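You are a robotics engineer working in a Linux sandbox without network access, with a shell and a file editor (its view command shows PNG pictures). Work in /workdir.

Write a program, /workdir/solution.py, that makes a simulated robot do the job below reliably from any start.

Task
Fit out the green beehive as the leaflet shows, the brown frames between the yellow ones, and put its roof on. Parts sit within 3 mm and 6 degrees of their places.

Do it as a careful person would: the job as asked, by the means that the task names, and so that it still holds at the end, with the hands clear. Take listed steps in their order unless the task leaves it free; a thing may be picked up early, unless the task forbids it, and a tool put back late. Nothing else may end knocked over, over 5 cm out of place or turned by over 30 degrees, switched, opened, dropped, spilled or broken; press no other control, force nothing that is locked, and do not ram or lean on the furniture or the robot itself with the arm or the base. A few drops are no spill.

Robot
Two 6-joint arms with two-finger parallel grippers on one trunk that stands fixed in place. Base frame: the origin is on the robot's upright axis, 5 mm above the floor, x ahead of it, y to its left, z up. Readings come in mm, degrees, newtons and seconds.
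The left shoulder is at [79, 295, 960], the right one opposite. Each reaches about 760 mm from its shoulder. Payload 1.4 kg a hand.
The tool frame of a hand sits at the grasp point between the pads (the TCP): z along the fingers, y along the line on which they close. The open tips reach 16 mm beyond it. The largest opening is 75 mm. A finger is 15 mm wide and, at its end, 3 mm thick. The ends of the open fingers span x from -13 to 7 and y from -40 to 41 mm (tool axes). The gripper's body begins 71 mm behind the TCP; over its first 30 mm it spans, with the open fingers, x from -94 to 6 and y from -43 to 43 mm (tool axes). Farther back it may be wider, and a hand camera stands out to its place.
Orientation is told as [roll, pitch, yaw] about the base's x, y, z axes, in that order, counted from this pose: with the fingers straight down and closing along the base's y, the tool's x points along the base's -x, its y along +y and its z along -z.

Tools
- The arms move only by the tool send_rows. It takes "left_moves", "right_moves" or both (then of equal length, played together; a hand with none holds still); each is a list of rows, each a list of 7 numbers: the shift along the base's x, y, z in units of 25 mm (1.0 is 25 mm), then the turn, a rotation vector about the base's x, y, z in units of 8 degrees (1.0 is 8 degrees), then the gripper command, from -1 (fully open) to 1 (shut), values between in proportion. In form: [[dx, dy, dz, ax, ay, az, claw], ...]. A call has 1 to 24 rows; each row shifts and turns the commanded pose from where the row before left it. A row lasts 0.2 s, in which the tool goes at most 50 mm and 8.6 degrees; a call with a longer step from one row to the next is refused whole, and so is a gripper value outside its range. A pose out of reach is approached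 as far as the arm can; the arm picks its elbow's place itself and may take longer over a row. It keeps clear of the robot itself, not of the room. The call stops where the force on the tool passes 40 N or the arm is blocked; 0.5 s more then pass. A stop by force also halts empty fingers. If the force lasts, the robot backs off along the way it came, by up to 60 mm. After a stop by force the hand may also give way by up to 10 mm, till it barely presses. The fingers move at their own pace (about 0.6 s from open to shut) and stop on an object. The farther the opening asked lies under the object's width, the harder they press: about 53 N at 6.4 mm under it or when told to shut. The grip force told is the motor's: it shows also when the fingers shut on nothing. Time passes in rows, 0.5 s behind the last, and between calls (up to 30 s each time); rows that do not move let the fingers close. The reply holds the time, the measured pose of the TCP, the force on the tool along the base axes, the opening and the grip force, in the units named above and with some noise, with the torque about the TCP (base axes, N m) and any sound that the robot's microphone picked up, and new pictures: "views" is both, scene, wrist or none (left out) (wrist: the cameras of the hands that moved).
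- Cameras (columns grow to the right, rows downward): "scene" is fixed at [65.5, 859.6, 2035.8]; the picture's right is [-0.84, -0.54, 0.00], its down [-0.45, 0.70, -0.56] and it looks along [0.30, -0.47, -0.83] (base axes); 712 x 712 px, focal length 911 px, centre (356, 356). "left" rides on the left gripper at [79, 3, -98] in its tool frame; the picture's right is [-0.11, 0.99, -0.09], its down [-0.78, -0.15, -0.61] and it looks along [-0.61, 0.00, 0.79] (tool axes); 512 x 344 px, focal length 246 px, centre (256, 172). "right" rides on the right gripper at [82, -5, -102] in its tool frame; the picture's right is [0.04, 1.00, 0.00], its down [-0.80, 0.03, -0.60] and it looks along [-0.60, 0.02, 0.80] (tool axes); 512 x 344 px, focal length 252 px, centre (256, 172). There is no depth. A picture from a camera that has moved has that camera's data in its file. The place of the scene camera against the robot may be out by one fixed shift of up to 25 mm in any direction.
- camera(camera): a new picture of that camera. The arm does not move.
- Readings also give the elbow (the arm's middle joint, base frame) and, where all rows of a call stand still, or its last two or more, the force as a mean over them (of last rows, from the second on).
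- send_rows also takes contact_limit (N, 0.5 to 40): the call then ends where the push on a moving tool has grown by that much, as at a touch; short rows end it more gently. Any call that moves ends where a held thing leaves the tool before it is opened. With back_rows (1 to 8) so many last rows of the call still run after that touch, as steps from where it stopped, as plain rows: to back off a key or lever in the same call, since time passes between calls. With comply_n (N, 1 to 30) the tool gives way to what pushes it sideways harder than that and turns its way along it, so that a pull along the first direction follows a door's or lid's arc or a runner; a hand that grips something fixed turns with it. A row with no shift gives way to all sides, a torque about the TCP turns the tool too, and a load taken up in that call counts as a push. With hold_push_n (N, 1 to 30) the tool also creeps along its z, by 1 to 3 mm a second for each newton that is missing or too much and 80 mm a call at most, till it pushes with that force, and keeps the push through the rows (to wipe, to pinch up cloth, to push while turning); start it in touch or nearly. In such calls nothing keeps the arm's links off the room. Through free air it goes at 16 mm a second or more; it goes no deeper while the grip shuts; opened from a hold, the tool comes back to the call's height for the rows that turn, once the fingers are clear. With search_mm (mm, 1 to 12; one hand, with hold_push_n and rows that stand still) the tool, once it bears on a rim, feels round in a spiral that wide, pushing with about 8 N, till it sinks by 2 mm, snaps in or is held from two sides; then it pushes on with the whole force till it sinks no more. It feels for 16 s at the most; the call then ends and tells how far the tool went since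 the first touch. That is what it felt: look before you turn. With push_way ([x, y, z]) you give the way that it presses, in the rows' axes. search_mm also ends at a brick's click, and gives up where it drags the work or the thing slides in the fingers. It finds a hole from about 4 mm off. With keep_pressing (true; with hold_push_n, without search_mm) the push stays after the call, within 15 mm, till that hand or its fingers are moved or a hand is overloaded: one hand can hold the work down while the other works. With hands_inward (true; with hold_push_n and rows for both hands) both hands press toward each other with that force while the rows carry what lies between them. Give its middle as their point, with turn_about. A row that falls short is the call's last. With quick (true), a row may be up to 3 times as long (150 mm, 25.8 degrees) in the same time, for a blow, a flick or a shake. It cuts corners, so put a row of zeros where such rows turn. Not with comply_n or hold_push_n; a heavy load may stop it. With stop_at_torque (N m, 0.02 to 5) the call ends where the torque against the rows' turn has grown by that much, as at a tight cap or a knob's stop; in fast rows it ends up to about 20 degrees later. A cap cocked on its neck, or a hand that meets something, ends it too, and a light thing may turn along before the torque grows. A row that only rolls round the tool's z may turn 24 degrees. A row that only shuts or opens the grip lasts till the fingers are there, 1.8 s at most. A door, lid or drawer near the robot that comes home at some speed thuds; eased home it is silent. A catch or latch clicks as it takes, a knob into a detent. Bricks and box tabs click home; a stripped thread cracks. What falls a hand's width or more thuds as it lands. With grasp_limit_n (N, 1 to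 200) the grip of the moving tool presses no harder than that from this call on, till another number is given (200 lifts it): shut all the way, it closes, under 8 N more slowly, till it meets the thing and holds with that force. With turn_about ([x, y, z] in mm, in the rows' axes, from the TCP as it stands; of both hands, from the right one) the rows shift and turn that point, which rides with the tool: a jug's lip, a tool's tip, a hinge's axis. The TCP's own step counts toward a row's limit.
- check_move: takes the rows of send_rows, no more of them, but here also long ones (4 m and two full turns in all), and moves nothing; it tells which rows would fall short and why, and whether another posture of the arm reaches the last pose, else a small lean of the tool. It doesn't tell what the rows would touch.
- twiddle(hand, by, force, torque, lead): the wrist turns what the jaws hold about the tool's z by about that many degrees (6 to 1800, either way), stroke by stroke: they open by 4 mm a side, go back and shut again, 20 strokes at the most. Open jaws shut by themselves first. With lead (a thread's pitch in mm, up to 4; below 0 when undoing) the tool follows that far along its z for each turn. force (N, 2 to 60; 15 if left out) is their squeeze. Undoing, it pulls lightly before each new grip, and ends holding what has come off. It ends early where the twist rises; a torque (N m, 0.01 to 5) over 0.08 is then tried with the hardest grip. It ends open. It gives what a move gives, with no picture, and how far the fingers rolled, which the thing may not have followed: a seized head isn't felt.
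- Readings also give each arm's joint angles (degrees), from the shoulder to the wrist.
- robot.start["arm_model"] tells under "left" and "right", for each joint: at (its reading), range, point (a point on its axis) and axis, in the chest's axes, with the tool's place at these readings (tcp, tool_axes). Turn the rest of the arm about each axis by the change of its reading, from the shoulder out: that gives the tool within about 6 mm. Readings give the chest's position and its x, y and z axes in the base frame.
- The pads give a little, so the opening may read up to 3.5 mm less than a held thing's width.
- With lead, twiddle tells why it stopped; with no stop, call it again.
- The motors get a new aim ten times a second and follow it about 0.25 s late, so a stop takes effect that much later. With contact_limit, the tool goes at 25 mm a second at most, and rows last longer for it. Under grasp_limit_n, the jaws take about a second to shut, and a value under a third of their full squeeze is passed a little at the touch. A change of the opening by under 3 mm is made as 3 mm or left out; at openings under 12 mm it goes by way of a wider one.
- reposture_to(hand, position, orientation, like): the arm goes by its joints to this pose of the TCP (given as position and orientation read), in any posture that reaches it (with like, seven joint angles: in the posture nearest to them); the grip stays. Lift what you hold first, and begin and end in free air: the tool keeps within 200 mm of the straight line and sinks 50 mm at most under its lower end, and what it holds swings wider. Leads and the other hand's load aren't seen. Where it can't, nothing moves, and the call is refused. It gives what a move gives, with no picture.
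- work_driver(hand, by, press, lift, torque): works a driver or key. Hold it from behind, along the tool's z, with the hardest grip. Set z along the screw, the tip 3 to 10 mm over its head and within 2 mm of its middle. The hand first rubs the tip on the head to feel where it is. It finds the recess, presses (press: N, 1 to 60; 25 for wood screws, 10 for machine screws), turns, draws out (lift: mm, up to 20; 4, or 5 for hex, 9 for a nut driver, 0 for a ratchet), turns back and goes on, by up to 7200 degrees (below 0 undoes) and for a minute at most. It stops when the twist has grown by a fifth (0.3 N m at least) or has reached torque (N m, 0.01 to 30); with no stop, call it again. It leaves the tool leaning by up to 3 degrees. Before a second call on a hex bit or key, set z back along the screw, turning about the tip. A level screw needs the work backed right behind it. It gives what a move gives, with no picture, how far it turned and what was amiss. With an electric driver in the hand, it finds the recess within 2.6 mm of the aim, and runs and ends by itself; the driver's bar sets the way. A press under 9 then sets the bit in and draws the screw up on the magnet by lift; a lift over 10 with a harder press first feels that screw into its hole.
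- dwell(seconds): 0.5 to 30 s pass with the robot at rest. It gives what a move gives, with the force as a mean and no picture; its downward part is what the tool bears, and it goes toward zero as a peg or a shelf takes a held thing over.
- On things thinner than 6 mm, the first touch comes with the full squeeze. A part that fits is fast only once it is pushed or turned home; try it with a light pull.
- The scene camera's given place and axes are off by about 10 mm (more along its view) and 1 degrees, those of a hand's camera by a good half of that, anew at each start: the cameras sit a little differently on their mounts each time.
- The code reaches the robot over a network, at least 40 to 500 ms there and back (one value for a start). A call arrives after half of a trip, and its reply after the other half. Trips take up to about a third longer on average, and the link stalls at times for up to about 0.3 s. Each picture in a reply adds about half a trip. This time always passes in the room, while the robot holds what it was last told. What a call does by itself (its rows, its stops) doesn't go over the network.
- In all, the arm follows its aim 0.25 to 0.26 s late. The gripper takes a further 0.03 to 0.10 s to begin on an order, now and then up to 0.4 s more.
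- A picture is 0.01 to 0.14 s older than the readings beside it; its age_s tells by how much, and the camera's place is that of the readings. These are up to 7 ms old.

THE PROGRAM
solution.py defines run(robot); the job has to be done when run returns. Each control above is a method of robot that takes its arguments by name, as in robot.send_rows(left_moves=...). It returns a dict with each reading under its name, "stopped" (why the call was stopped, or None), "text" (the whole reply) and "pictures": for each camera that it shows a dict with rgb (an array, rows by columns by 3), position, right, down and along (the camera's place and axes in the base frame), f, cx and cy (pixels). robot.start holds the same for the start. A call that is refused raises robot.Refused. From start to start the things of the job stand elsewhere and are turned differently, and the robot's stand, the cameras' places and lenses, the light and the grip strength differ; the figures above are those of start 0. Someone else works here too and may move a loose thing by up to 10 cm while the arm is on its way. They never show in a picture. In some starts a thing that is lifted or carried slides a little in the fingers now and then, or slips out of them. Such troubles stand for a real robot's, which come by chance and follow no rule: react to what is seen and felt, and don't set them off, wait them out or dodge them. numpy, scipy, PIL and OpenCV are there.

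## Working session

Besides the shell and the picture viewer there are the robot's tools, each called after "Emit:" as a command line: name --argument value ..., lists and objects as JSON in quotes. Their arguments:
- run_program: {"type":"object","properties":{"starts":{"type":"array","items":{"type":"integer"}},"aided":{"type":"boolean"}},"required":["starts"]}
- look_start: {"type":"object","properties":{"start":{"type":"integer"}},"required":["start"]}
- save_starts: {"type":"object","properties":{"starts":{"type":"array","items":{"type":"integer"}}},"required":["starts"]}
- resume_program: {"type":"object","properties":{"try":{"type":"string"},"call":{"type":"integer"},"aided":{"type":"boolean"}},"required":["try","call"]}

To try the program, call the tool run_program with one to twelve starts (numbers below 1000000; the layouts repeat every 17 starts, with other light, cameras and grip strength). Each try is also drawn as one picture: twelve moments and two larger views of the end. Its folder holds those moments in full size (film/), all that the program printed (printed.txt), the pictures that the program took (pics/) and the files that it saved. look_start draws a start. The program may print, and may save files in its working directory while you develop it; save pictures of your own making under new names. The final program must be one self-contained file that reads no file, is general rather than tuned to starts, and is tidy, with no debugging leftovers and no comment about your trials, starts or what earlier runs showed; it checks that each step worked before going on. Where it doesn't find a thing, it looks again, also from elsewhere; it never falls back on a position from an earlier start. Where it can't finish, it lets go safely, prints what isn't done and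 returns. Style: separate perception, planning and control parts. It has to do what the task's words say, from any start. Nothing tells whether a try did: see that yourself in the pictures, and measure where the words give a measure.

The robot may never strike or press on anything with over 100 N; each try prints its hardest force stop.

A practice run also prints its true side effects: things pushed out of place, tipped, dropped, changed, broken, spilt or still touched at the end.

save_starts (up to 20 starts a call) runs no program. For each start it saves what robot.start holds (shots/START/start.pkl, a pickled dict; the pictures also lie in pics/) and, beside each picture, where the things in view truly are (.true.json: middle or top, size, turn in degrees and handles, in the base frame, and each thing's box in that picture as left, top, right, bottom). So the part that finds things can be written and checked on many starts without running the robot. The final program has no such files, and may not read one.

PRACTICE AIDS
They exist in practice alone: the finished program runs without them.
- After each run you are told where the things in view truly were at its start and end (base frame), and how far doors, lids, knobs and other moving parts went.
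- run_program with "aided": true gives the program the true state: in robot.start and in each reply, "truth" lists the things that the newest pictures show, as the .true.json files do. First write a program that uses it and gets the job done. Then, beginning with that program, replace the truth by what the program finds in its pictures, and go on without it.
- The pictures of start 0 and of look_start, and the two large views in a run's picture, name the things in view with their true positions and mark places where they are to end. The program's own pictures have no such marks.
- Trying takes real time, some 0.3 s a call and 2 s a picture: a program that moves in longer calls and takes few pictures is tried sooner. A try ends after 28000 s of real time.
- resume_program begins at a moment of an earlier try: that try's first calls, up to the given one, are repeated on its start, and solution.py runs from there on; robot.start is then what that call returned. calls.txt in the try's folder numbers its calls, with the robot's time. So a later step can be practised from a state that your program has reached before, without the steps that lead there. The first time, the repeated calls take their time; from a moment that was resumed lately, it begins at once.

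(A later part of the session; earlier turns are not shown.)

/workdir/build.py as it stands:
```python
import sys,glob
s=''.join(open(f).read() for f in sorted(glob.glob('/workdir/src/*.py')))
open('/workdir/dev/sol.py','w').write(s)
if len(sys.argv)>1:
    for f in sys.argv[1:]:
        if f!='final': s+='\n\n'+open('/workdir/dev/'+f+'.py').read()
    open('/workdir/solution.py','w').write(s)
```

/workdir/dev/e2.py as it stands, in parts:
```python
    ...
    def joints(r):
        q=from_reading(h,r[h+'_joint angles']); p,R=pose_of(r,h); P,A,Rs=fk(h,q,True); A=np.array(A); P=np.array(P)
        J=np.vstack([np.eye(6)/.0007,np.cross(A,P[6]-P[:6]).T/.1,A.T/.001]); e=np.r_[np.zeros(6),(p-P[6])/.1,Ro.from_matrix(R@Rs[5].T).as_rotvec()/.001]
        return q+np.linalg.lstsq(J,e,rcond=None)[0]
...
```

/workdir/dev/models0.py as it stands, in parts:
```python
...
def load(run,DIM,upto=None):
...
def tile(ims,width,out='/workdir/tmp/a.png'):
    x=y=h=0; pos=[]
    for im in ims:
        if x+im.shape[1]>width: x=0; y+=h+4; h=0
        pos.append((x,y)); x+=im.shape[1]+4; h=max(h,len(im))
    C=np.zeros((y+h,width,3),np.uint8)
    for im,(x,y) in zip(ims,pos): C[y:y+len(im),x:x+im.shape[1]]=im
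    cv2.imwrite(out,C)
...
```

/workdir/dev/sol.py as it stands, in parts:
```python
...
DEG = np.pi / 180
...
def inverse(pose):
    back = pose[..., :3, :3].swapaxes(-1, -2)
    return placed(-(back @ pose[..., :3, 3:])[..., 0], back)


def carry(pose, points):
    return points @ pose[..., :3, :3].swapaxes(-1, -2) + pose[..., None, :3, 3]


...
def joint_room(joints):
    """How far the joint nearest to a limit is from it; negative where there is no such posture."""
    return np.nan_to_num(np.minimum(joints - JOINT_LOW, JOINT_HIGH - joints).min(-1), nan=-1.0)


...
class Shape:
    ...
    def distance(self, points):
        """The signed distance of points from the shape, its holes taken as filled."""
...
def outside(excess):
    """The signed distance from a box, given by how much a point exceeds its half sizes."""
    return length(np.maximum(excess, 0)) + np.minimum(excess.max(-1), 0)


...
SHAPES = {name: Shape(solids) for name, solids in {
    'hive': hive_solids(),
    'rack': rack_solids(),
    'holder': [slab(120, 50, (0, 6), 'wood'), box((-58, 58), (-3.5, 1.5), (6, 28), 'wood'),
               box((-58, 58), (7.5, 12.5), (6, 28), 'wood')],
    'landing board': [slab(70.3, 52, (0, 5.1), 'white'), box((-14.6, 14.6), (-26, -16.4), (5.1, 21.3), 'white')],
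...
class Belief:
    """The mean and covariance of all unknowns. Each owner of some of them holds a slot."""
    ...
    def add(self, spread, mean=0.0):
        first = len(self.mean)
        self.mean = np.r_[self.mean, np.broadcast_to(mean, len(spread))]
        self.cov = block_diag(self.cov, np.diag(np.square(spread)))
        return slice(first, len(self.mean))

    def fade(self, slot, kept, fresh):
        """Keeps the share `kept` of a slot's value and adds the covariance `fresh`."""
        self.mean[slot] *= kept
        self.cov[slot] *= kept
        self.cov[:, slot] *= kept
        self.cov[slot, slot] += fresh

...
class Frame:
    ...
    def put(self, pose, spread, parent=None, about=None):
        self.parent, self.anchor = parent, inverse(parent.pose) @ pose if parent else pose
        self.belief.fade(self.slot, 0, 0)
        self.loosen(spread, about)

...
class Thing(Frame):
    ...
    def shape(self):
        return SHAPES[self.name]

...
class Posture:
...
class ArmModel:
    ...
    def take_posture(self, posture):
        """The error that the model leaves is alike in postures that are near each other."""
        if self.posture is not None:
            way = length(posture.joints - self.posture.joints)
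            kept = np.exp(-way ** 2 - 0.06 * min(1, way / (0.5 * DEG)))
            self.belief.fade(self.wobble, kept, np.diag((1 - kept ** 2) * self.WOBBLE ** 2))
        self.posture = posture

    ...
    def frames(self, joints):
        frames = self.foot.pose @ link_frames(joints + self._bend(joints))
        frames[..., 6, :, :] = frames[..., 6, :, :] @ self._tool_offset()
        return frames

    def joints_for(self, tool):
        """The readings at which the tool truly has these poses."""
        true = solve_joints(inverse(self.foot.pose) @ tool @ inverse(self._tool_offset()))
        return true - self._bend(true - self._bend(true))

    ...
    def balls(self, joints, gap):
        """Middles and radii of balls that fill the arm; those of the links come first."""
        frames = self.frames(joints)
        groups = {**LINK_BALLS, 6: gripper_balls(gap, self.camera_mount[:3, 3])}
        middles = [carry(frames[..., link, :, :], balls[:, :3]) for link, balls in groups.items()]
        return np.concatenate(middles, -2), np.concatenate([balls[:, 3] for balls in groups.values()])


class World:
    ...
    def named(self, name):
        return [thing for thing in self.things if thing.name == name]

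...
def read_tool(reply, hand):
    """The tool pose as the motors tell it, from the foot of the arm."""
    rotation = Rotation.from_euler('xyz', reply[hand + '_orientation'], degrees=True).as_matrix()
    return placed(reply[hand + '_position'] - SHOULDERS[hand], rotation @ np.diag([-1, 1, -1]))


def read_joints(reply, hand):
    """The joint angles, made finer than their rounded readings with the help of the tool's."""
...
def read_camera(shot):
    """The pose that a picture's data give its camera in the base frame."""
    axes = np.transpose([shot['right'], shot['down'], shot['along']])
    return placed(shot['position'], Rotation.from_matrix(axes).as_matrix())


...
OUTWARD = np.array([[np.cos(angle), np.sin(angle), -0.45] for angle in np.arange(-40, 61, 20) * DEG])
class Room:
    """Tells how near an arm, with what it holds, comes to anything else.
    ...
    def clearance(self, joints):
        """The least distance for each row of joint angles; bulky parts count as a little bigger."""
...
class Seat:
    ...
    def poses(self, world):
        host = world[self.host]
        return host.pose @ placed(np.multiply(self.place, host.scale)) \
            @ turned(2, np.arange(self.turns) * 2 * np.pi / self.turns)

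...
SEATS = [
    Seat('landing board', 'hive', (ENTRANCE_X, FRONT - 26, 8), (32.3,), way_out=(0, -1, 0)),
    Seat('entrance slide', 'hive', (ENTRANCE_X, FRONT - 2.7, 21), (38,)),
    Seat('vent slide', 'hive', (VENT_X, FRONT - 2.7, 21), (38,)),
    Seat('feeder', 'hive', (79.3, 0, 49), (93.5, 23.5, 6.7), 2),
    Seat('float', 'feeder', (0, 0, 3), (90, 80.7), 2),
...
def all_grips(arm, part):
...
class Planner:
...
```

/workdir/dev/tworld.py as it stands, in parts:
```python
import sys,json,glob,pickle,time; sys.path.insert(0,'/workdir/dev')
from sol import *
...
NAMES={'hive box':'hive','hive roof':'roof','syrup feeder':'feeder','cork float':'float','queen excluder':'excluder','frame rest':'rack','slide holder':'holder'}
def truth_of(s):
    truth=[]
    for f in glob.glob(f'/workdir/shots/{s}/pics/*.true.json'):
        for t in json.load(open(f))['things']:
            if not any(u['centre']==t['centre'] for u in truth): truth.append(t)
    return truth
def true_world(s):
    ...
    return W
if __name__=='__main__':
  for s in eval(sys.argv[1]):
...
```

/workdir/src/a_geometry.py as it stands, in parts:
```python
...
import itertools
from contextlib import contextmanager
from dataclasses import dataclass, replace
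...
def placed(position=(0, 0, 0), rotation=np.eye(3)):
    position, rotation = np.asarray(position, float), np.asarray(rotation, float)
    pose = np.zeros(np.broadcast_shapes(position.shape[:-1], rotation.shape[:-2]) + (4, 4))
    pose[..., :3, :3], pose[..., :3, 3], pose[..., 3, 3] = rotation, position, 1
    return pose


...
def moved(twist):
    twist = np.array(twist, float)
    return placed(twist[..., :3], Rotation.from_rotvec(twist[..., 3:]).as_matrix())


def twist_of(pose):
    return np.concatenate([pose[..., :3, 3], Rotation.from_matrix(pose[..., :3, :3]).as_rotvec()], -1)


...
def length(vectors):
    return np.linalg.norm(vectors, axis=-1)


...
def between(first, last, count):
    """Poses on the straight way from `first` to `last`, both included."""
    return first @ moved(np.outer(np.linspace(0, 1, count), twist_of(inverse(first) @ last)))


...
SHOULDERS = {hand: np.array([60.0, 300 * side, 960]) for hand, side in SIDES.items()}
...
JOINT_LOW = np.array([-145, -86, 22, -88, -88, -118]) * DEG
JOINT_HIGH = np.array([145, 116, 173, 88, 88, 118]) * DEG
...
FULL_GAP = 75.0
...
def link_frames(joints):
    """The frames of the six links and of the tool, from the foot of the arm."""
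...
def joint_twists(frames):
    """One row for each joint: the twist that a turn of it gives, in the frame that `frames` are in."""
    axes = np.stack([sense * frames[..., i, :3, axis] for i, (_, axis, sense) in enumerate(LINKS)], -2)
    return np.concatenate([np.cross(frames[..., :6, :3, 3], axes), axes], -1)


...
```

```bash
cd /workdir && cat > tmp/diag.py <<'EOF'
import sys; sys.path.insert(0,'/workdir/dev')
from tworld import *
r=pickle.load(open('/workdir/shots/0/start.pkl','rb'))
for j in r['arm_model']['left'].items(): print(j)
def why(W,arm,joints,gap,poses):
    room=Room(W,arm,gap,poses=poses,mind_other_arm=False)
    m,rad=arm.balls(joints[None],gap); m=m[0]; rad=rad+4*(rad>15); out={}
    out['table']=(m[7:,2]-rad[7:])
    out['fence']=((room.fence-m[7:]@OUTWARD.T).min(-1)-rad[7:])
    out['trunk']=outside(np.abs(m[7:] - room.trunk.mean(0)) - np.ptp(room.trunk, axis=0) / 2)-rad[7:]
    for t,back in room.things: out[t.name]=np.minimum(out.get(t.name,99),t.shape.distance(carry(back,m[7:])/t.scale)*t.scale-rad[7:])
    k=min(out,key=lambda k:out[k].min()); i=out[k].argmin()+7
    return f"{k} {out[k].min():.1f} ball {carry(inverse(arm.frames(joints)[6]),m[i][None])[0].round()} r{rad[i]:.0f} all {room.clearance(joints[None])[0]:.1f}"
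def diag(s,k):
    W=true_world(s); P=Planner(W); done=[]
    for seat in SEATS[:k]:
        part=[t for t in W.named(seat.part) if t not in done][0]
        part.put(seat.poses(W)[0],np.zeros(6),W[seat.host]); done.append(part)
    seat=SEATS[k]; part=[t for t in W.named(seat.part) if t not in done][0]
    print('==',s,seat.part,'scale',part.scale)
    for h,arm in W.arms.items():
        res=[]
        for g in all_grips(arm,part):
            for pose in seat.poses(W)[:2]:
                q=arm.joints_for(pose@g.tool)
                if joint_room(q)>3*DEG:
                    room=Room(W,arm,g.width+6,poses={part:None},mind_other_arm=False)
                    res.append((room.clearance(q[None])[0],g,q))
        res.sort(key=lambda r:-r[0])
        for c,g,q in res[:3]: print(h,g.tool[:3,3].round(),g.tool[:3,2].round(2),(q/DEG).round(),why(W,arm,q,g.width+6,{part:None}))
if __name__=='__main__':
    for s,k in eval(sys.argv[1]): diag(s,k)
EOF
python tmp/diag.py "[(0,0),(1,0),(0,5),(4,5),(4,9),(3,13),(11,13)]"
```

```text
('at', [13.77, 10.25, 0.0, 88.07, 81.27, 89.49, 13.8])
('range', [[-148.0, 173.0], [-88.0, 118.0], [0.0, 0.0], [2.0, 175.0], [-88.0, 88.0], [2.0, 178.0], [-118.0, 118.0]])
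('point', [[60.0, 300.0, -40.9], [79.4, 295.2, 0.0], [79.4, 295.2, 0.0], [125.0, 284.0, 259.8], [368.9, 224.3, 283.7], [407.8, 214.8, 210.0], [369.6, 223.8, 174.4]])
('axis', [[0.0, 0.0, -1.0], [0.238, 0.9713, 0.0], [0.0, 0.0, 0.0], [0.238, 0.9713, 0.0], [0.238, 0.9713, 0.0], [0.9712, -0.238, 0.0072], [-0.0048, 0.0104, 0.9999]])
('slides', [False, False, False, False, False, False, False])
('tcp', [326.3, 222.4, 43.2])
('tool_axes', [[-1.0, -0.0005, -0.0048], [-0.0004, 0.9999, -0.0104], [0.0048, -0.0104, -0.9999]])
== 0 landing board scale 1.032520325203252
left [  0. -28.  25.] [ 0.    0.53 -0.85] [-26.  26. 130.  -3.  18.  31.] hive 2.9 ball [-80. -31. -72.] r22 all 2.9
left [  0. -28.  24.] [ 0.    0.59 -0.81] [-28.  26. 134. -10.  20.  31.] feeder 1.1 ball [ -6.  31. -72.] r22 all 1.1
left [  0. -29.  24.] [ 0.    0.64 -0.77] [-29.  26. 137. -16.  23.  31.] feeder -3.0 ball [ -6.  31. -72.] r22 all -3.0
right [  0. -28.  25.] [ 0.    0.53 -0.85] [ 58.  69.  47.  41. -23. -44.] hive 2.9 ball [-80.  31. -72.] r22 all 2.9
right [  0. -28.  24.] [ 0.    0.59 -0.81] [ 59.  66.  55.  34. -26. -44.] feeder 1.1 ball [ -6.  31. -72.] r22 all 1.1
right [  0. -29.  24.] [ 0.    0.64 -0.77] [ 60.  63.  61.  27. -29. -43.] feeder -3.0 ball [ -6.  31. -72.] r22 all -3.0
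== 1 landing board scale 1.032520325203252
left [  4. -22.  24.] [-0.34  0.   -0.94] [-33.  76.  29.  82.  18. 112.] hive -4.3 ball [-80. -31. -72.] r22 all -4.3
left [  2. -22.  25.] [-0.07  0.   -1.  ] [-28.  65.  52.  64.   3. 106.] hive -4.3 ball [-80. -31. -72.] r22 all -4.3
left [  2. -22.  26.] [ 0.  0. -1.] [-27.  64.  55.  61.  -0. 105.] hive -4.3 ball [ -6. -31. -72.] r22 all -4.3
right [  4. -22.  25.] [-0.28  0.   -0.96] [37. 77. 27. 63. 11. 40.] hive -4.3 ball [-80. -31. -72.] r22 all -4.3
right [  4. -22.  24.] [-0.34  0.   -0.94] [36. 70. 43. 52. 14. 40.] hive -4.3 ball [-80. -31. -72.] r22 all -4.3
right [  5. -22.  24.] [-0.41  0.   -0.91] [35. 65. 53. 44. 17. 40.] hive -4.3 ball [-80. -31. -72.] r22 all -4.3
== 0 excluder scale 1.032520325203252
left [  0. -26. 122.] [ 0.    0.21 -0.98] [-24.  58.  42.  70.   6.  33.] feeder 2.2 ball [  5. -12.  -0.] r2 all 2.2
left [  0.  26. 122.] [ 0.   -0.21 -0.98] [-24.  58.  42.  70.   6.  33.] feeder 2.2 ball [  5. -12.  -0.] r2 all 2.2
left [  0. -27. 122.] [ 0.    0.34 -0.94] [-26.  48.  61.  54.  11.  33.] feeder 2.2 ball [  5. -12.  -0.] r2 all 2.2
right [  0. -29. 120.] [ 0.    0.59 -0.81] [ 44.  62.  39.  48. -19. -30.] feeder 1.3 ball [  4. -12.  -6.] r3 all 1.3
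right [  0.  29. 120.] [ 0.   -0.59 -0.81] [ 44.  62.  39.  48. -19. -30.] feeder 1.3 ball [  4. -12.  -6.] r3 all 1.3
right [  0.   7. 120.] [ 0.   -0.64 -0.77] [ 43.  65.  36.  44. -21. -28.] feeder 1.2 ball [  4. -12.  -6.] r3 all 1.2
== 4 excluder scale 1.0121951219512195
left [  0. -58. 110.] [0.   1.   0.03] [-58.  80.  51. -48.  79.  -6.] hive -4.2 ball [  4.  13. -13.] r4 all -4.2
left [  0.  58. 110.] [ 0.   -1.    0.03] [-58.  80.  51. -48.  79.  -6.] hive -4.2 ball [  4.  13. -13.] r4 all -4.2
left [  0. -58. 110.] [ 0.    1.   -0.03] [-58.  75.  52. -23.  79.  14.] hive -4.5 ball [-17. -13. -13.] r4 all -4.5
right [  0. -17. 119.] [ 0.   -0.47 -0.88] [20. 57. 47. 47.  1.  1.] feeder 2.0 ball [  5. -12.   0.] r2 all 2.0
right [  0.  17. 119.] [ 0.    0.47 -0.88] [20. 57. 47. 47.  1.  1.] feeder 2.0 ball [  5. -12.   0.] r2 all 2.0
right [  0.   6. 119.] [ 0.   -0.47 -0.88] [20. 50. 61. 41.  1.  1.] feeder 2.0 ball [  5. -12.   0.] r2 all 2.0
== 4 honey frame scale 1.0121951219512195
left [  0. -27. 108.] [ 0.    0.34 -0.94] [-35.  67.  25.  76.  16.  54.] hive 0.2 ball [ 5. 15.  0.] r2 all 0.2
left [  0.  27. 108.] [ 0.   -0.34 -0.94] [-35.  67.  25.  76.  16.  54.] hive 0.2 ball [ 5. 15.  0.] r2 all 0.2
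left [  0. -27. 108.] [ 0.    0.41 -0.91] [-36.  61.  39.  67.  20.  55.] hive -0.0 ball [ 4. 15. -6.] r3 all -0.0
right [  0. -27. 108.] [ 0.    0.34 -0.94] [ 35.  60.  41.  60.  -4. -13.] hive 0.2 ball [-3. 15.  0.] r2 all 0.2
right [  0.  27. 108.] [ 0.   -0.34 -0.94] [ 35.  60.  41.  60.  -4. -13.] hive 0.2 ball [-3. 15.  0.] r2 all 0.2
right [  0.  27. 108.] [ 0.   -0.41 -0.91] [ 35.  53.  54.  49.  -5. -13.] hive -0.0 ball [ 4. 15. -6.] r3 all -0.0
== 3 roof scale 1.016260162601626
left [-20.   0.  61.] [ 0.69  0.   -0.72] [ -8.  66.  34.  73. -44. 101.] crown board 14.7 ball [ -6. -13.  15.] r1 all 14.7
left [20.  0. 61.] [-0.69  0.   -0.72] [ -8.  66.  34.  73. -44. 101.] crown board 14.7 ball [ -6. -13.  15.] r1 all 14.7
left [ 5.  0. 61.] [-0.69  0.   -0.72] [ -9.  66.  34.  71. -44. 103.] crown board 14.7 ball [ -6. -13.  15.] r1 all 14.7
right [24.  0. 56.] [-0.9   0.   -0.44] [22. 66. 33. 43. 57. 47.] hive 12.2 ball [  84.   -6. -110.] r26 all 12.2
right [-24.   0.  56.] [ 0.9   0.   -0.44] [22. 66. 33. 43. 57. 47.] hive 12.2 ball [  84.   -6. -110.] r26 all 12.2
right [-24.   0.  55.] [ 0.93  0.   -0.37] [21. 62. 43. 31. 60. 44.] hive 7.3 ball [  84.   -6. -110.] r26 all 7.3
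== 11 roof scale 1.0528455284552845
left [-25.   0.  56.] [ 0.97  0.   -0.24] [-22.  73.  26.  29. -68. -36.] hive -8.1 ball [  89.    1. -104.] r26 all -8.1
left [25.  0. 56.] [-0.97  0.   -0.24] [-22.  73.  26.  29. -68. -36.] hive -8.1 ball [  89.    1. -104.] r26 all -8.1
left [-25.   0.  55.] [ 0.98  0.   -0.17] [-21.  68.  41.  11. -70. -28.] hive -12.6 ball [  89.    1. -104.] r26 all -12.6
right [-20.   0.  63.] [ 0.64  0.   -0.77] [   5.   65.   29.   78.   40. -102.] crown board 15.5 ball [-6. 13. 15.] r1 all 15.5
right [20.  0. 63.] [-0.64  0.   -0.77] [   5.   65.   29.   78.   40. -102.] crown board 15.5 ball [-6. 13. 15.] r1 all 15.5
right [-24.   0.  59.] [ 0.83  0.   -0.56] [ 8. 63. 28. 72. 55. 69.] crown board 14.9 ball [  4. -13.  15.] r1 all 14.9
```

```bash
cd /workdir && cat dev/mont.py && ls runs && python - <<'EOF'
import pickle
for d in ('005_start2','004_start8'):
    L=pickle.load(open(f'/workdir/runs/{d}/log.pkl','rb'))
    print(L.keys(), len(L['log']))
    e=L['log'][3]
    print({k:(type(v) if k in('rgb','truth') else v) for k,v in e.items()})
    print([(i,e.get('hand',e.get('name')),e['tag']) for i,e in enumerate(L['log'])])
EOF
```

```text
import pickle, sys, cv2, numpy as np
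def mont(L, idx, cols=4, sc=1, out='/workdir/tmp/a.png', flip=True):
    ims=[]
    for i in idx:
        im=L[i]['rgb'][:,:,::-1].copy()
        if im.shape[0]!=344: im=cv2.resize(im,(512,344))
        elif flip: im=im[::-1,::-1].copy()
        if sc!=1: im=cv2.resize(im,None,fx=sc,fy=sc,interpolation=cv2.INTER_CUBIC if sc>1 else cv2.INTER_AREA)
        cv2.putText(im,f"{i} {L[i].get('tag','')}",(5,18),0,0.6,(0,255,255),2); ims.append(im)
    while len(ims)%cols: ims.append(ims[0]*0)
    cv2.imwrite(out,np.vstack([np.hstack(ims[k:k+cols]) for k in range(0,len(ims),cols)]))
if __name__=='__main__':
    L=pickle.load(open(sys.argv[1]+'/log.pkl','rb'))['log']
    mont(L,eval(sys.argv[2]),int(sys.argv[3]),float(sys.argv[4]))
def crops(items, cols, size=440, out='/workdir/tmp/a.png'):
    ims=[]
    for rgb,x,y,r,lab in items:
        im=rgb[::-1,::-1,::-1] if rgb.shape[0]==344 else rgb[:,:,::-1]
        M=np.array([[size/2/r,0,size/2-x*size/2/r],[0,size/2/r,size/2-y*size/2/r]])
        c=cv2.warpAffine(np.ascontiguousarray(im),M,(size,size),flags=cv2.INTER_CUBIC)
        cv2.putText(c,str(lab),(5,18),0,0.6,(0,255,255),2); ims.append(c)
    while len(ims)%cols: ims.append(ims[0]*0)
    cv2.imwrite(out,np.vstack([np.hstack(ims[k:k+cols]) for k in range(0,len(ims),cols)]))
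002_start4
003_start0
004_start12
004_start3
004_start8
005_start13
005_start2
005_start7
007_start0
008_start3
009_start3
dict_keys(['log', 'truth', 'checks']) 78
{'position': array([ 215.8, -460. , 1095.5]), 'right': array([0.5551, 0.8314, 0.0236]), 'down': array([ 0.4807, -0.3438,  0.8067]), 'along': array([ 0.6788, -0.4365, -0.5906]), 'f': 248.5, 'cx': 256.0, 'cy': 172.0, 'age_s': 0.031, 'rgb': <class 'numpy.ndarray'>, 'cam': 'right', 'tag': 'fingers', 'read': {'stopped': None, 'time': 10.2, 'left_position': [296.3, 517.4, 1018.9], 'left_orientation': [0.5, -14.4, 39.3], 'left_force': [-2.1, -1.6, -0.8], 'left_mean force': [-1.11, -1.09, -0.85], 'left_torque': [0.01, -0.02, -0.01], 'left_finger_gap': 0.0, 'left_grip_force': 36.7, 'left_joint angles': [-42.4, 7.6, 0.0, 86.8, 71.2, 89.7, -3.0], 'left_elbow': [100.8, 337.1, 1222.2], 'right_position': [297.2, -518.7, 1019.7], 'right_orientation': [-0.3, -14.6, -39.7], 'right_force': [-0.9, -0.1, -0.4], 'right_mean force': [-1.17, 0.59, -0.64], 'right_torque': [0.0, -0.02, 0.01], 'right_finger_gap': 0.0, 'right_grip_force': 40.9, 'right_joint angles': [-42.5, 7.8, 0.0, 86.4, 71.2, 89.6, -2.7], 'right_elbow': [101.0, -338.0, 1222.0], "right joints allow a turn about the tool's z of": [120.0, -120.0], 'chest position': [0.2, 0.1, 959.9], 'chest axes': [[1.0, 0.0, 0.0], [0.0, 1.0, 0.0], [0.0, 0.0, 1.0]]}, 'cmd': {'left': array([ 0.74202016,  0.14140078,  1.50171853,  1.2369147 , -0.01135577,
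       -0.04239481]), 'right': array([-0.74202016,  0.14140078,  1.50171853,  1.2369147 ,  0.01135577,
        0.04239481])}, 'truth': <class 'list'>}
[(0, None, 'fingers'), (1, None, 'fingers'), (2, None, 'fingers'), (3, None, 'fingers'), (4, None, 'scene'), (5, None, 'hive box'), (6, None, 'hive box'), (7, None, 'hive box'), (8, None, 'hive box'), (9, None, 'hive box'), (10, None, 'hive box'), (11, None, 'hive box'), (12, None, 'hive box'), (13, None, 'hive box'), (14, None, 'hive box'), (15, None, 'front'), (16, None, 'front'), (17, None, 'front'), (18, None, 'front'), (19, None, 'front'), (20, None, 'front'), (21, None, 'front'), (22, None, 'top'), (23, None, 'top'), (24, None, 'top'), (25, None, 'ledge'), (26, None, 'ledge'), (27, None, 'ledge'), (28, None, 'landing board'), (29, None, 'landing board'), (30, None, 'hive box'), (31, None, 'hive box'), (32, None, 'hive box'), (33, None, 'hive box'), (34, None, 'hive box'), (35, None, 'hive box'), (36, None, 'hive box'), (37, None, 'hive box'), (38, None, 'hive box'), (39, None, 'hive box'), (40, None, 'front'), (41, None, 'front'), (42, None, 'front'), (43, None, 'front'), (44, None, 'front'), (45, None, 'front'), (46, None, 'front'), (47, None, 'top'), (48, None, 'top'), (49, None, 'top'), (50, None, 'ledge'), (51, None, 'ledge'), (52, None, 'ledge'), (53, None, 'honey frame'), (54, None, 'honey frame'), (55, None, 'honey frame'), (56, None, 'brood frame'), (57, None, 'brood frame'), (58, None, 'brood frame'), (59, None, 'brood frame'), (60, None, 'brood frame'), (61, None, 'brood frame'), (62, None, 'honey frame'), (63, None, 'honey frame'), (64, None, 'honey frame'), (65, None, 'cell plug'), (66, None, 'cell plug'), (67, None, 'feed bung'), (68, None, 'feed bung'), (69, None, 'feed bung'), (70, None, 'grip'), (71,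 None, 'grip'), (72, None, 'grip'), (73, None, 'grip'), (74, None, 'grip'), (75, None, 'grip'), (76, None, 'grip'), (77, None, 'grip')]
dict_keys(['log', 'truth']) 100
{'position': array([ 212.8,  451.3, 1094.9]), 'right': array([-0.5619,  0.8206,  0.1046]), 'down': array([0.6042, 0.3209, 0.7293]), 'along': array([ 0.5649,  0.473 , -0.6761]), 'f': 238.1, 'cx': 256.0, 'cy': 172.0, 'age_s': 0.039, 'rgb': <class 'numpy.ndarray'>, 'cam': 'left', 'tag': 'fingers', 'read': {'stopped': None, 'time': 14.6, 'left_position': [296.5, 517.2, 1020.6], 'left_orientation': [0.3, -14.4, 39.4], 'left_force': [-1.2, -0.8, -1.1], 'left_mean force': [-0.64, -0.85, -0.76], 'left_torque': [-0.02, 0.03, 0.02], 'left_finger_gap': 37.0, 'left_grip_force': 0.0, 'left_joint angles': [-42.4, 7.6, 0.0, 86.4, 71.5, 89.5, -2.9], 'left_elbow': [100.9, 336.9, 1222.1], 'right_position': [296.1, -516.5, 1020.4], 'right_orientation': [-0.4, -14.2, -39.5], 'right_force': [-0.7, 0.8, -0.9], 'right_mean force': [-1.3, 1.37, -0.86], 'right_torque': [0.0, 0.05, 0.01], 'right_finger_gap': 75.0, 'right_grip_force': 0.0, 'right_joint angles': [-42.3, 7.7, 0.0, 86.4, 71.7, 89.7, -2.8], 'right_elbow': [101.1, -337.2, 1222.2], "left joints allow a turn about the tool's z of": [120.0, -120.0], 'chest position': [-0.1, 0.1, 960.1], 'chest axes': [[1.0, 0.0, 0.0], [0.0, 1.0, 0.0], [0.0, 0.0, 1.0]]}, 'cmd': {'left': array([ 0.74202016,  0.14140078,  1.50171853,  1.2369147 , -0.01135577,
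       -0.04239481]), 'right': array([-0.74202016,  0.14140078,  1.50171853,  1.2369147 ,  0.01135577,
        0.04239481])}, 'truth': <class 'list'>}
[(0, None, 'scene'), (1, None, 'fingers'), (2, None, 'fingers'), (3, None, 'fingers'), (4, None, 'fingers'), (5, None, 'fingers'), (6, None, 'fingers'), (7, None, 'fingers'), (8, None, 'fingers'), (9, None, 'fingers'), (10, None, 'fingers'), (11, None, 'hive box'), (12, None, 'hive box'), (13, None, 'hive box'), (14, None, 'hive box'), (15, None, 'hive box'), (16, None, 'top'), (17, None, 'top'), (18, None, 'top'), (19, None, 'top'), (20, None, 'ledge'), (21, None, 'ledge'), (22, None, 'ledge'), (23, None, 'syrup feeder'), (24, None, 'syrup feeder'), (25, None, 'syrup feeder'), (26, None, 'syrup feeder'), (27, None, 'syrup feeder'), (28, None, 'syrup feeder'), (29, None, 'syrup feeder'), (30, None, 'cork float'), (31, None, 'cork float'), (32, None, 'cork float'), (33, None, 'cork float'), (34, None, 'cork float'), (35, None, 'cork float'), (36, None, 'cork float'), (37, None, 'hive roof'), (38, None, 'hive roof'), (39, None, 'hive roof'), (40, None, 'hive roof'), (41, None, 'hive roof'), (42, None, 'hive roof'), (43, None, 'hive roof'), (44, None, 'entrance slide'), (45, None, 'entrance slide'), (46, None, 'entrance slide'), (47, None, 'entrance slide'), (48, None, 'entrance slide'), (49, None, 'entrance slide'), (50, None, 'entrance slide'), (51, None, 'vent slide'), (52, None, 'vent slide'), (53, None, 'vent slide'), (54, None, 'vent slide'), (55, None, 'vent slide'), (56, None, 'vent slide'), (57, None, 'landing board'), (58, None, 'landing board'), (59, None, 'landing board'), (60, None, 'landing board'), (61, None, 'landing board'), (62, None, 'landing board'), (63, None, 'landing board'), (64, None, 'hive box'), (65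, None, 'hive box'), (66, None, 'hive box'), (67, None, 'hive box'), (68, None, 'hive box'), (69, None, 'top'), (70, None, 'top'), (71, None, 'top'), (72, None, 'top'), (73, None, 'ledge'), (74, None, 'ledge'), (75, None, 'ledge'), (76, None, 'honey frame'), (77, None, 'honey frame'), (78, None, 'brood frame'), (79, None, 'brood frame'), (80, None, 'brood frame'), (81, None, 'brood frame'), (82, None, 'honey frame'), (83, None, 'crown board'), (84, None, 'crown board'), (85, None, 'crown board'), (86, None, 'crown board'), (87, None, 'crown board'), (88, None, 'crown board'), (89, None, 'crown board'), (90, None, 'cell plug'), (91, None, 'cell plug'), (92, None, 'cell plug'), (93, None, 'cell plug'), (94, None, 'cell plug'), (95, None, 'feed bung'), (96, None, 'feed bung'), (97, None, 'feed bung'), (98, None, 'feed bung'), (99, None, 'feed bung')]
```

```bash
cd /workdir && cat dev/e1.py dev/e2.py && cat dev/base0.py | sed -n 20,44p && cat tmp/e3a.py && cat solution.py | sed -n 45,100p
```

```text
def run(robot):
    rng=np.random.default_rng(1); LOG=[]
    h='right'; a=Arm(robot,h); a.claw=1
    def send(qs,still=0,tag='',**kw):
        rows=a.rows(qs)+[[0,0,0,0,0,0,a.claw]]*still
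        r=robot.send_rows(**{h+'_moves':rows},**kw); a.r=r
        q=from_reading(h,r[h+'_joint angles'])
        LOG.append(dict(tag=tag,cmd=a.q.copy(),qs=qs,q=q,read={k:v for k,v in r.items() if k not in('pictures','truth')})); return q
    for p,o in (([420,-350,1020.],ori(0,25)),([620,-300,1000.],ori(10,55)),([330,-380,960.],ori(-40,5,0))):
        q0=ik(h,np.array(p),o); a.go([q0])
        for k in range(3):
            qt=q0+rng.normal(size=6)*.03
            send([qt],tag='plain'); send([qt],3,tag='wait')
            for amp,dec,n in ((1.6,.75,8),(2.5,.8,10)):
                qt=q0+rng.normal(size=6)*.03
                A=np.radians([.3,.8,-.5,.65,.45,.35])*amp
                send([qt]+[qt+A*(-dec)**i for i in range(n) for _ in (0,1)]+[qt],tag='dither%g'%amp)
        qt=q0.copy(); send([qt],tag='ramp')
        for d in [1]*5+[-1]*10+[1]*7:
            qt=qt+d*np.radians([.15,.3,.25,.3,.25,.2]); send([qt],tag='ramp')
    T=robot.start['truth']; c=[t for t in T if t['name']=='crown board'][0]
    p=np.array(c['centre'])+rz(np.radians(c['yaw']))@[40,-40,0]; p[2]=c['foot_top_z'][0]+7+16
    o=ori(0,15)
    a.go([ik(h,p+[0,0,150],o),ik(h,p+[0,0,40],o)])
    for dz in list(range(35,-30,-5))+list(range(-25,30,10)):
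        send([ik(h,p+[0,0,dz],o)],2,tag='press')
    send([ik(h,p+[0,0,dz],o) for dz in range(25,-30,-5)],0,tag='limit',contact_limit=5)
    send([],3,tag='after')
    r=robot.send_rows(right_moves=[[0,0,1,0,0,0,1]]*2); LOG.append(dict(tag='up50',read={k:v for k,v in r.items() if k not in('pictures','truth')}))
    pickle.dump(LOG,open('log.pkl','wb'))
def run(robot):
    rng=np.random.default_rng(1); LOG=[]
    h='right'; a=Arm(robot,h); a.claw=1
    def joints(r):
        q=from_reading(h,r[h+'_joint angles']); p,R=pose_of(r,h); P,A,Rs=fk(h,q,True); A=np.array(A); P=np.array(P)
        J=np.vstack([np.eye(6)/.0007,np.cross(A,P[6]-P[:6]).T/.1,A.T/.001]); e=np.r_[np.zeros(6),(p-P[6])/.1,Ro.from_matrix(R@Rs[5].T).as_rotvec()/.001]
        return q+np.linalg.lstsq(J,e,rcond=None)[0]
    def send(qs,still=0,tag='',qt=None,**kw):
        rows=a.rows(qs)+[[0,0,0,0,0,0,a.claw]]*still
        r=robot.send_rows(**{h+'_moves':rows},**kw); a.r=r; q=joints(r)
        LOG.append(dict(tag=tag,cmd=a.q.copy(),qt=qt,q=q,read={k:v for k,v in r.items() if k not in('pictures','truth')})); return q
    lag=np.radians([.27,.8,.6,.6,.45,.4]); bias=np.radians([0,.3,-.15,.1,0,0])
    for p,o in (([440,-350,1000.],ori(0,25)),([620,-300,1000.],ori(10,55))):
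        q0=ik(h,np.array(p),o); a.go([q0])
        for name,prof in (('fast.6',[.6,.6,0,0]),('slow1',[1,1,.66,.33,0,0]),('ease2',[2,2,1,.5,.25,.1,0,0]),('step',None)):
            for k in range(2):
                qt=q0+rng.normal(size=6)*.03; s=rng.choice([-1,1],6); edge=s*lag-bias; q=send([qt],qt=qt,tag='go')
                ed={1:lag-bias,-1:-lag-bias}
                for it in range(6):
                    if prof:
                        q=send([qt+edge-s*(np.radians(d)+2*lag*(i<2)) for i,d in enumerate(prof)],tag=name,qt=qt)
                        edge=edge+(qt-q)*(1 if it==0 else .5)
                    else:
                        e=qt-q; act=np.abs(e)>np.radians([.04,.04,.05,.08,.1,.15])
                        c=np.where(act,qt+np.where(e>0,ed[1],ed[-1]),q-bias); q1=send([c,c],tag=name,qt=qt)
                        for j in np.flatnonzero(act):
                            g=int(np.sign(e[j])); ed[g][j]=c[j]-q1[j]
                        q=q1
    pickle.dump(LOG,open('log.pkl','wb'))
    p3 = p2 + R2 @ [-60, 0, 245]; R3 = R2 @ ry(q[3])
    p4 = p3 + R3 @ [0, 0, 74]; R4 = R3 @ rx(-q[4])
    R5 = R4 @ rz(-q[5]); p5 = p4 + R5 @ [44, 0, 166.3]
    if full:
        return [p0, p1, p2, p3, p4, p4, p5], [np.array([0, 0, 1.]), R0[:, 1], R0[:, 1], R0[:, 1], -R3[:, 0], -R4[:, 2]], [R0, R1, R2, R3, R4, R5]
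    return p5, R5
def ik(hand, p, R):
    w = p - R @ [44, 0, 166.3] - [60, 300 * SIDE[hand], 960.0]
    q0 = np.arctan2(w[1], w[0]); L = rz(-q0) @ R
    pitch = np.arctan2(L[0, 2], L[2, 2]) % (2 * np.pi)
    r = np.hypot(w[0], w[1]) - 20 - 74 * np.sin(pitch); z = w[2] - 74 * np.cos(pitch)
    l2 = np.hypot(60, 245); c = (r * r + z * z - 264 ** 2 - l2 ** 2) / (2 * 264 * l2)
    if abs(c) > 1: return None
    e = np.arccos(c)
    q1 = np.arctan2(r, z) - np.arctan2(l2 * np.sin(e), 264 + l2 * c)
    q2 = e + np.arctan2(60, 245); q3 = pitch - q1 - q2
    M = ry(-pitch) @ L
    q4 = np.arctan2(M[1, 2], M[2, 2]); q5 = np.arctan2(M[0, 1], M[0, 0])
    q = np.array([q0, q1, q2, q3, q4, q5]); d = np.degrees(q)
    if (d < [-145, -86, 22, -86, -86, -116]).any() or (d > [145, 116, 173, 86, 86, 116]).any(): return None
    return q
def pose_of(r, hand):
    return np.array(r[hand + '_position']), Ro.from_euler('xyz', r[hand + '_orientation'], degrees=True).as_matrix() @ DOWN
def ori(yaw, tilt, roll=0):
    return rz(np.radians(yaw)) @ ry(-np.radians(tilt)) @ DOWN @ rz(np.radians(roll))
import sys,glob,re,collections; sys.path.insert(0,'/workdir/dev')
from base0 import *
L=pickle.load(open('runs/009_start3/log.pkl','rb'))
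for e in L:
    m=re.search(r'\(row (\d+): ([^;]*)',e['text']); e['row'],e['why']=(int(m[1]),m[2]) if m else (None,None)
if __name__=='__main__':
    print(collections.Counter((e['tag'],e['why']) for e in L))
    for e in [e for e in L if e['tag']=='arm'][:50]:
        pl,Rl=fk('left',e['other'])
        if e['row']:
            p,R=fk('right',e['qs'][e['row']-1]); print(e['row'],np.round((p+R[:,2]*16-pl)@Rl),np.round(R[:,2]@Rl,1),np.round(R[:,0]@Rl,1),e['why'][-10:])
        else: print('free')
class Arm:
    def __init__(s, robot, hand):
        s.robot, s.hand = robot, hand
        s.r = robot.start
        s.p, s.R = pose_of(s.r, hand); s.claw = -1
        s.q = from_reading(hand, s.r[hand + '_joint angles'])
        c = s.r['pictures'][hand]
        s.cp = s.R.T @ (c['position'] - s.p); s.cR = s.R.T @ np.array([c['right'], c['down'], c['along']]).T
    def rows(s, qs):
        out = []
        for q1 in qs:
            p1, R1 = fk(s.hand, q1)
            n = int(max(np.linalg.norm(p1 - s.p) / 30, np.degrees(np.abs(q1 - s.q)).max() / 5, np.degrees(Ro.from_matrix(R1 @ s.R.T).magnitude()) / 5.5)) + 1
            q0 = s.q
            for k in range(1, n + 1):
                p, R = fk(s.hand, q0 + (q1 - q0) * k / n)
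                out.append([*((p - s.p) / 25), *(np.degrees(Ro.from_matrix(R @ s.R.T).as_rotvec()) / 8), s.claw])
                s.p, s.R = p, R
            s.q = q1
        return [[float(v) for v in r] for r in out]
    def go(s, qs, **kw):
        rows = s.rows(qs) + [[0, 0, 0, 0, 0, 0, s.claw]] * 2
        for i in range(0, len(rows), 24):
            s.r = s.robot.send_rows(**{s.hand + '_moves': rows[i:i + 24]}, **kw)
            short = [v for k, v in s.r.items() if 'out of reach' in k]
            if s.r['stopped'] or short:
                print('STOPPED', s.r['stopped'], short)
                s.r = s.robot.send_rows(**{s.hand + '_moves': [[0, 0, 0, 0, 0, 0, s.claw]] * 2})
                s.p, s.R = pose_of(s.r, s.hand); s.q = from_reading(s.hand, s.r[s.hand + '_joint angles'])
                return None
        return s.r
    def ok(s, qs):
        keep = s.p, s.R, s.q
        rows = []
        for q1 in qs:
            q0 = s.q
            for t in np.linspace(0, 1, 24 // len(qs) + 1)[1:]:
                p, R = fk(s.hand, q0 + (q1 - q0) * t)
                rows.append([float(v) for v in [*((p - s.p) / 25), *(np.degrees(Ro.from_matrix(R @ s.R.T).as_rotvec()) / 8), s.claw]])
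                s.p, s.R = p, R
            s.q = q1
        s.p, s.R, s.q = keep
        t = s.robot.check_move(**{s.hand + '_moves': rows})['text']
        CHECKS.append((s.hand, s.q, qs, t))
        return 'fall short' not in t
CHECKS = []
HANDPTS = np.array([[-3, y, z, 12] for y in (-2, 2) for z in (8, -15)] + [[x, y, -50, 26] for x in (-20, -60) for y in (-12, 12)] + [[x, y, -88, 30] for x in (-15, -75) for y in (-35, 35)] + [[-44, 0, -125, 42], [85, 0, -108, 24], [40, 0, -115, 15]], float)
def spheres(hand, q):
    P, A, Rs = fk(hand, q, True)
    pts = [np.c_[HANDPTS[:, :3] @ Rs[5].T + P[6], HANDPTS[:, 3]]]
    for a, b, n in ((1, 2, 5), (2, 3, 5), (3, 4, 2)):
        pts.append(np.c_[np.linspace(P[a], P[b], n), np.full(n, 48)])
    pts.append([[*(P[4] - Rs[3][:, 0] * 60), 42]])
    return np.vstack(pts)
def clearance(hand, q, boxes, other, table):
    S = spheres(hand, q)
```

```bash
cd /workdir && df -h . | tail -1 && ls runs/005_start2 && ls runs/005_start2/pics | head -12 && ls runs/005_start2/pics | wc -l && du -sh runs/005_start2/* && head -12 runs/005_start2/calls.txt | cut -c1-200 && python - <<'EOF'
import sys,pickle,json,glob; sys.path.insert(0,'/workdir/dev')
from tworld import *
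r=pickle.load(open('/workdir/shots/0/start.pkl','rb')); print(r.keys()); print({k:v for k,v in r['pictures']['scene'].items() if k!='rgb'})
names=set()
for s in range(17):
    for t in truth_of(s):
        n=NAMES.get(t['name'],t['name'])
        if n not in SHAPES: print(s,{k:v for k,v in t.items() if k in('name','centre','size','yaw','foot_top_z')})
EOF
```

```text
/dev/vda        252G  2.1G   80G   3% /
calls.txt
film
film.png
log.pkl
pics
printed.txt
solution.py
000_left.json
000_left.png
000_right.json
000_right.png
000_scene.json
000_scene.png
002_left.json
002_left.png
004_left.json
004_left.png
007_right.json
007_right.png
162
8.0K	runs/005_start2/calls.txt
2.7M	runs/005_start2/film
1.3M	runs/005_start2/film.png
41M	runs/005_start2/log.pkl
24M	runs/005_start2/pics
4.0K	runs/005_start2/printed.txt
12K	runs/005_start2/solution.py
1 2.6 s send_rows
2 2.7 s camera
3 5.0 s send_rows
4 5.0 s camera
5 7.9 s send_rows
6 8.0 s camera
7 10.2 s send_rows
8 10.3 s camera
9 10.5 s camera
10 11.6 s dwell
11 12.3 s check_move
12 17.7 s send_rows
dict_keys(['stopped', 'text', 'time', 'left_position', 'left_orientation', 'left_force', 'left_torque', 'left_finger_gap', 'left_grip_force', 'left_joint angles', 'left_elbow', 'right_position', 'right_orientation', 'right_force', 'right_torque', 'right_finger_gap', 'right_grip_force', 'right_joint angles', 'right_elbow', 'chest position', 'chest axes', 'pictures', 'arm_model'])
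{'position': array([  65.5,  859.6, 2035.8]), 'right': array([-0.84, -0.54,  0.  ]), 'down': array([-0.45,  0.7 , -0.56]), 'along': array([ 0.3 , -0.47, -0.83]), 'f': 911.3, 'cx': 356.0, 'cy': 356.0, 'age_s': 0.107}
```

```bash
cd /workdir && cat > src/g_control.py <<'EOF'


# ======================================================================================================
# Control
# ======================================================================================================

ROW_UNITS = np.array([25.0] * 3 + [8 * DEG] * 3)
MOST_ROWS = 24
NO_FORCE = np.zeros(3)


class Setback(Exception):
    """Something did not go as planned, so the step has to be looked at anew."""


class Servo:
    """Learns where the soft, rubbing joints of an arm come to rest against their command."""

    STIFFNESS = np.array([80, 80, 80, 10, 10, 10]) * 1e3  # N mm for a radian
    SCATTER = np.array([0.12, 0.2, 0.2, 0.2, 0.18, 0.18]) * DEG

    def __init__(self):
        self.belief = Belief()
        self.lag = self.belief.add(np.full(6, 0.12 * DEG), np.array([0.27, 0.8, 0.65, 0.65, 0.45, 0.4]) * DEG)
        self.sag = self.belief.add(np.full(6, 0.15 * DEG), np.array([-0.05, 0.35, -0.25, 0.1, 0.05, 0]) * DEG)
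        self.weight = self.belief.add([0])
        self.load_middle = np.zeros(3)

    def bear(self, weight, middle=(0, 0, 0)):
        self.belief.fade(self.weight, 0, (0.7 * weight) ** 2)
        self.belief.mean[self.weight], self.load_middle = weight, np.asarray(middle, float)

    def _yielding(self, joints, force):
        """How far a force on the load turns each joint."""
        frames = link_frames(joints)
        spot = carry(frames[6], self.load_middle[None])[0]
        return joint_twists(frames) @ np.r_[force, np.cross(spot, force)] / self.STIFFNESS

    def _slopes(self, joints, ways):
        return np.c_[-np.diag(ways), np.eye(6), self._yielding(joints, -Z)]

    def aim(self, joints, ways, push=NO_FORCE):
        """The command that brings the joints, turning in these ways, to these angles with this push."""
        return joints - self._slopes(joints, ways) @ self.belief.mean + self._yielding(joints, push)

    def learn(self, before, joints, aim, ways):
        """Takes in where a move through free air has ended."""
        belief = self.belief
        belief.fade(self.sag, 1, np.eye(6) * min(length(joints - before), 1) * (0.06 * DEG) ** 2)
        went = (np.abs(joints - before) > DEG) & (ways != 0)
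        slopes = self._slopes(joints, ways)[went]
        spread = slopes @ belief.cov @ slopes.T + np.diag(self.SCATTER[went] ** 2)
        misses = (joints - aim)[went] - slopes @ belief.mean
        if misses @ np.linalg.solve(spread, misses) < 30:
            gain = np.linalg.solve(spread, slopes @ belief.cov).T
            belief.mean, belief.cov = belief.mean + gain @ misses, belief.cov - gain @ spread @ gain.T


def paced(corners):
    """One set of joint angles for each row along a way, slow near its corners."""
    rows = []
    for first, last in zip(corners, corners[1:]):
        tools = link_frames(np.linspace(first, last, 9))[:, 6]
        steps = twist_of(inverse(tools[:-1]) @ tools[1:])
        count = 8 * max(length(steps[:, :3]).max() / 28, length(steps[:, 3:]).max() / (5 * DEG))
        shares = np.linspace(0, 1, 3 + int(max(count, np.abs(last - first).max() / (6 * DEG))))[1:, None]
        rows += list(first + (last - first) * shares ** 2 * (3 - 2 * shares))
    return np.array(rows)


class Hand:
    """Moves one arm and its gripper, and keeps the world's postures up to date."""

    def __init__(self, robot, world, arm):
        self.robot, self.world, self.arm, self.name = robot, world, arm, arm.hand
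        self.servo = Servo()
        self.command, self.claw = read_tool(robot.start, self.name), -1.0
        arm.take_posture(Posture(read_joints(robot.start, self.name), FULL_GAP))
        arm.camera_mount = inverse(placed(SHOULDERS[self.name]) @ self.command) \
            @ read_camera(robot.start['pictures'][self.name])

    @property
    def joints(self):
        return self.arm.posture.joints

    @property
    def gap(self):
        return self.arm.posture.gap

    def _read(self, reply):
        for name, arm in self.world.arms.items():
            joints = read_joints(reply, name)
            play = np.clip(arm.posture.play - (joints[0] - arm.posture.joints[0]) / arm.PLAY, -1, 1)
            arm.take_posture(Posture(joints, reply[name + '_finger_gap'], play))

    def _rows(self, aims):
        poses = [self.command]
        for pose in link_frames(np.clip(aims, JOINT_LOW - 4 * DEG * (np.arange(6) == 2), JOINT_HIGH))[:, 6]:
            step = twist_of(inverse(poses[-1]) @ pose) / ROW_UNITS
            poses += list(between(poses[-1], pose, 2 + int(max(length(step[:3]) / 1.9, length(step[3:]))))[1:])
        poses = np.array(poses)
        turns = Rotation.from_matrix(poses[1:, :3, :3] @ poses[:-1, :3, :3].swapaxes(1, 2)).as_rotvec()
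        steps = np.c_[np.diff(poses[:, :3, 3], axis=0), turns] / ROW_UNITS
        return np.c_[steps, np.full(len(steps), self.claw)], poses[1:]

    def _send(self, aims):
        rows, poses = self._rows(np.vstack([aims, aims[-1]]))
        for some in np.array_split(np.arange(len(rows)), -(-len(rows) // MOST_ROWS)):
            reply = self.robot.send_rows(**{self.name + '_moves': rows[some].tolist()})
            self.command = moved(twist_of(poses[some[-1]]))
            self._read(reply)
            if reply['stopped'] or any('out of reach' in key for key in reply):
                self._start_afresh(reply)
                raise Setback(f"the {self.name} arm was stopped: {reply['stopped'] or 'out of reach'}")

    def _start_afresh(self, reply):
        """After a stop the robot's commanded pose is unknown, so it is set to where the tool is."""
        self.command = read_tool(reply, self.name)
        with suppress(self.robot.Refused):
            self._read(self.robot.reposture_to(hand=self.name, position=reply[self.name + '_position'],
                                               orientation=reply[self.name + '_orientation']))

    def follow(self, path, push=NO_FORCE):
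        """Goes through rows of joint angles. Each joint is led ahead by what its friction takes."""
        if not np.isfinite(path).all():
            raise Setback(f'the {self.name} arm does not reach')
        before = marks = self.joints
        aims, ways = [], np.zeros(6)
        for joints in path:
            going = np.abs(joints - marks) > 0.5 * Servo.SCATTER
            ways, marks = np.where(going, np.sign(joints - marks), ways), np.where(going, joints, marks)
            aims.append(self.servo.aim(joints, ways, push))
        self._send(np.array(aims))
        if not push.any():
            self.servo.learn(before, self.joints, aims[-1], ways)

    def glide(self, tool, push=NO_FORCE):
        """Goes straight to a tool pose."""
        step = twist_of(inverse(self.arm.pose) @ tool)
        shares = np.linspace(0, 1, 4 + int(max(length(step[:3]) / 9, length(step[3:]) / (3 * DEG))))[1:, None]
        self.follow(self.arm.joints_for(self.arm.pose @ moved(step * shares ** 2 * (3 - 2 * shares))), push)

    def relax(self):
        """Stops pressing on whatever the hand touches."""
        self.follow(self.joints[None])

    def set_gap(self, gap):
        self.claw = float(np.clip(1 - 2 * gap / FULL_GAP, -1, 1))
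        self.follow(np.tile(self.joints, (3, 1)))

    def shot(self):
        return self.robot.camera(camera=self.name)['pictures'][self.name]
EOF
sed -i 's/from contextlib import contextmanager/from contextlib import contextmanager, suppress/' src/a_geometry.py
cat > dev/log.py <<'EOF'
import pickle, time as _time, traceback
class _Logged:
    def __init__(s, robot):
        s.robot, s.start, s.Refused, s.calls = robot, robot.start, robot.Refused, [('start', {}, s.slim(robot.start))]
    @staticmethod
    def slim(r):
        r = dict(r); r['pictures'] = {c: {k: v for k, v in p.items() if k != 'rgb'} for c, p in (r.get('pictures') or {}).items()}; return r
    def __getattr__(s, name):
        def call(**kw):
            try: r = getattr(s.robot, name)(**kw)
            except s.Refused as e:
                s.calls.append((name, kw, str(e))); print('REFUSED', name, e); raise
            s.calls.append((name, kw, s.slim(r))); return r
        return call
_run = run
NOTES = []
def run(robot):
    global ROBOT
    np.set_printoptions(precision=2, suppress=True, linewidth=170)
    ROBOT = _Logged(robot)
    try: _run(ROBOT)
    except Exception: traceback.print_exc(file=__import__('sys').stdout)
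    finally:
        pickle.dump(dict(calls=ROBOT.calls, notes=NOTES), open('log.pkl', 'wb')); print('calls', len(ROBOT.calls), 'cpu', round(_time.process_time()))
EOF
cat > tmp/s1.py <<'EOF'
import sys; sys.path.insert(0,'/workdir/dev')
from tworld import *
for q in [(40,10,92,80,0,15),(8,12,92,82,0,0),(-28,12,92,80,0,-8),(-35,30,66,74,8,12),(-14,46,52,60,-8,-25),(6,48,50,58,6,20),(28,38,60,66,-10,-10),(20,30,66,76,14,65),(-10,25,72,78,-12,-60)]:
    T=placed(SHOULDERS['left']-740*Z)@link_frames(np.array(q)*DEG)[6]; c=T[:3,:3]@[-.61,0,.79]; e=carry(T,np.array([[80,0,-100.]]))[0]
    print(q,T[:3,3].round(),'eye',e.round(),'looks at',(e-c*e[2]/c[2]).round())
EOF
python build.py && python tmp/s1.py
```

```text
(40, 10, 92, 80, 0, 15) [272. 463. 249.] eye [229. 400. 352.] looks at [371. 609.   0.]
(8, 12, 92, 82, 0, 0) [316. 336. 243.] eye [247. 326. 351.] looks at [462. 356.   0.]
(-28, 12, 92, 80, 0, -8) [299. 180. 241.] eye [240. 224. 346.] looks at [425.  85.   0.]
(-35, 30, 66, 74, 8, 12) [397.  81. 239.] eye [302. 110. 321.] looks at [660.   2.   0.]
(-14, 46, 52, 60, -8, -25) [558. 171. 190.] eye [470. 242. 250.] looks at [821. -40.   0.]
(6, 48, 50, 58, 6, 20) [584. 358. 185.] eye [481. 309. 243.] looks at [898. 505.   0.]
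(28, 38, 60, 66, -10, -10) [474. 496. 212.] eye [369. 475. 282.] looks at [773. 554.   0.]
(20, 30, 66, 76, 14, 65) [452. 444. 237.] eye [442. 340. 311.] looks at [481. 763.   0.]
(-10, 25, 72, 78, -12, -60) [436. 236. 243.] eye [405. 332. 323.] looks at [526. -42.   0.]
```

```bash
cd /workdir && cat > tmp/s1.py <<'EOF'
import sys; sys.path.insert(0,'/workdir/dev')
from tworld import *
for q in [(38,10,90,78,0,10),(8,10,90,78,0,-6),(-24,10,90,84,0,0),(-42,26,66,80,6,0),(-14,38,52,70,-8,-8),(14,38,52,70,8,8),(24,38,50,80,12,-70),(-12,38,50,80,-10,70),(-14,38,50,80,12,-60)]:
    T=placed(SHOULDERS['left']-740*Z)@link_frames(np.array(q)*DEG)[6]; c=T[:3,:3]@[-.61,0,.79]; e=carry(T,np.array([[80,0,-100.]]))[0]
    print(q,T[:3,3].round(),'eye',e.round(),'looks at',(e-c*e[2]/c[2]).round())
EOF
python tmp/s1.py
```

```text
(38, 10, 90, 78, 0, 10) [287. 468. 255.] eye [231. 406. 352.] looks at [428. 622.  -0.]
(8, 10, 90, 78, 0, -6) [339. 344. 255.] eye [255. 341. 352.] looks at [547. 352.  -0.]
(-24, 10, 90, 84, 0, 0) [295. 196. 260.] eye [228. 225. 365.] looks at [450. 126.   0.]
(-42, 26, 66, 80, 6, 0) [348.  64. 266.] eye [272. 118. 353.] looks at [570. -94.   0.]
(-14, 38, 52, 70, -8, -8) [510. 170. 248.] eye [412. 220. 313.] looks at [871. -15.   0.]
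(14, 38, 52, 70, 8, 8) [510. 430. 248.] eye [412. 380. 313.] looks at [871. 615.   0.]
(24, 38, 50, 80, 12, -70) [448. 555. 270.] eye [380. 583. 376.] looks at [615. 490.   0.]
(-12, 38, 50, 80, -10, 70) [494. 137. 268.] eye [433.  92. 371.] looks at [646. 245.   0.]
(-14, 38, 50, 80, 12, -60) [515. 261. 268.] eye [466. 321. 370.] looks at [643. 109.   0.]
```

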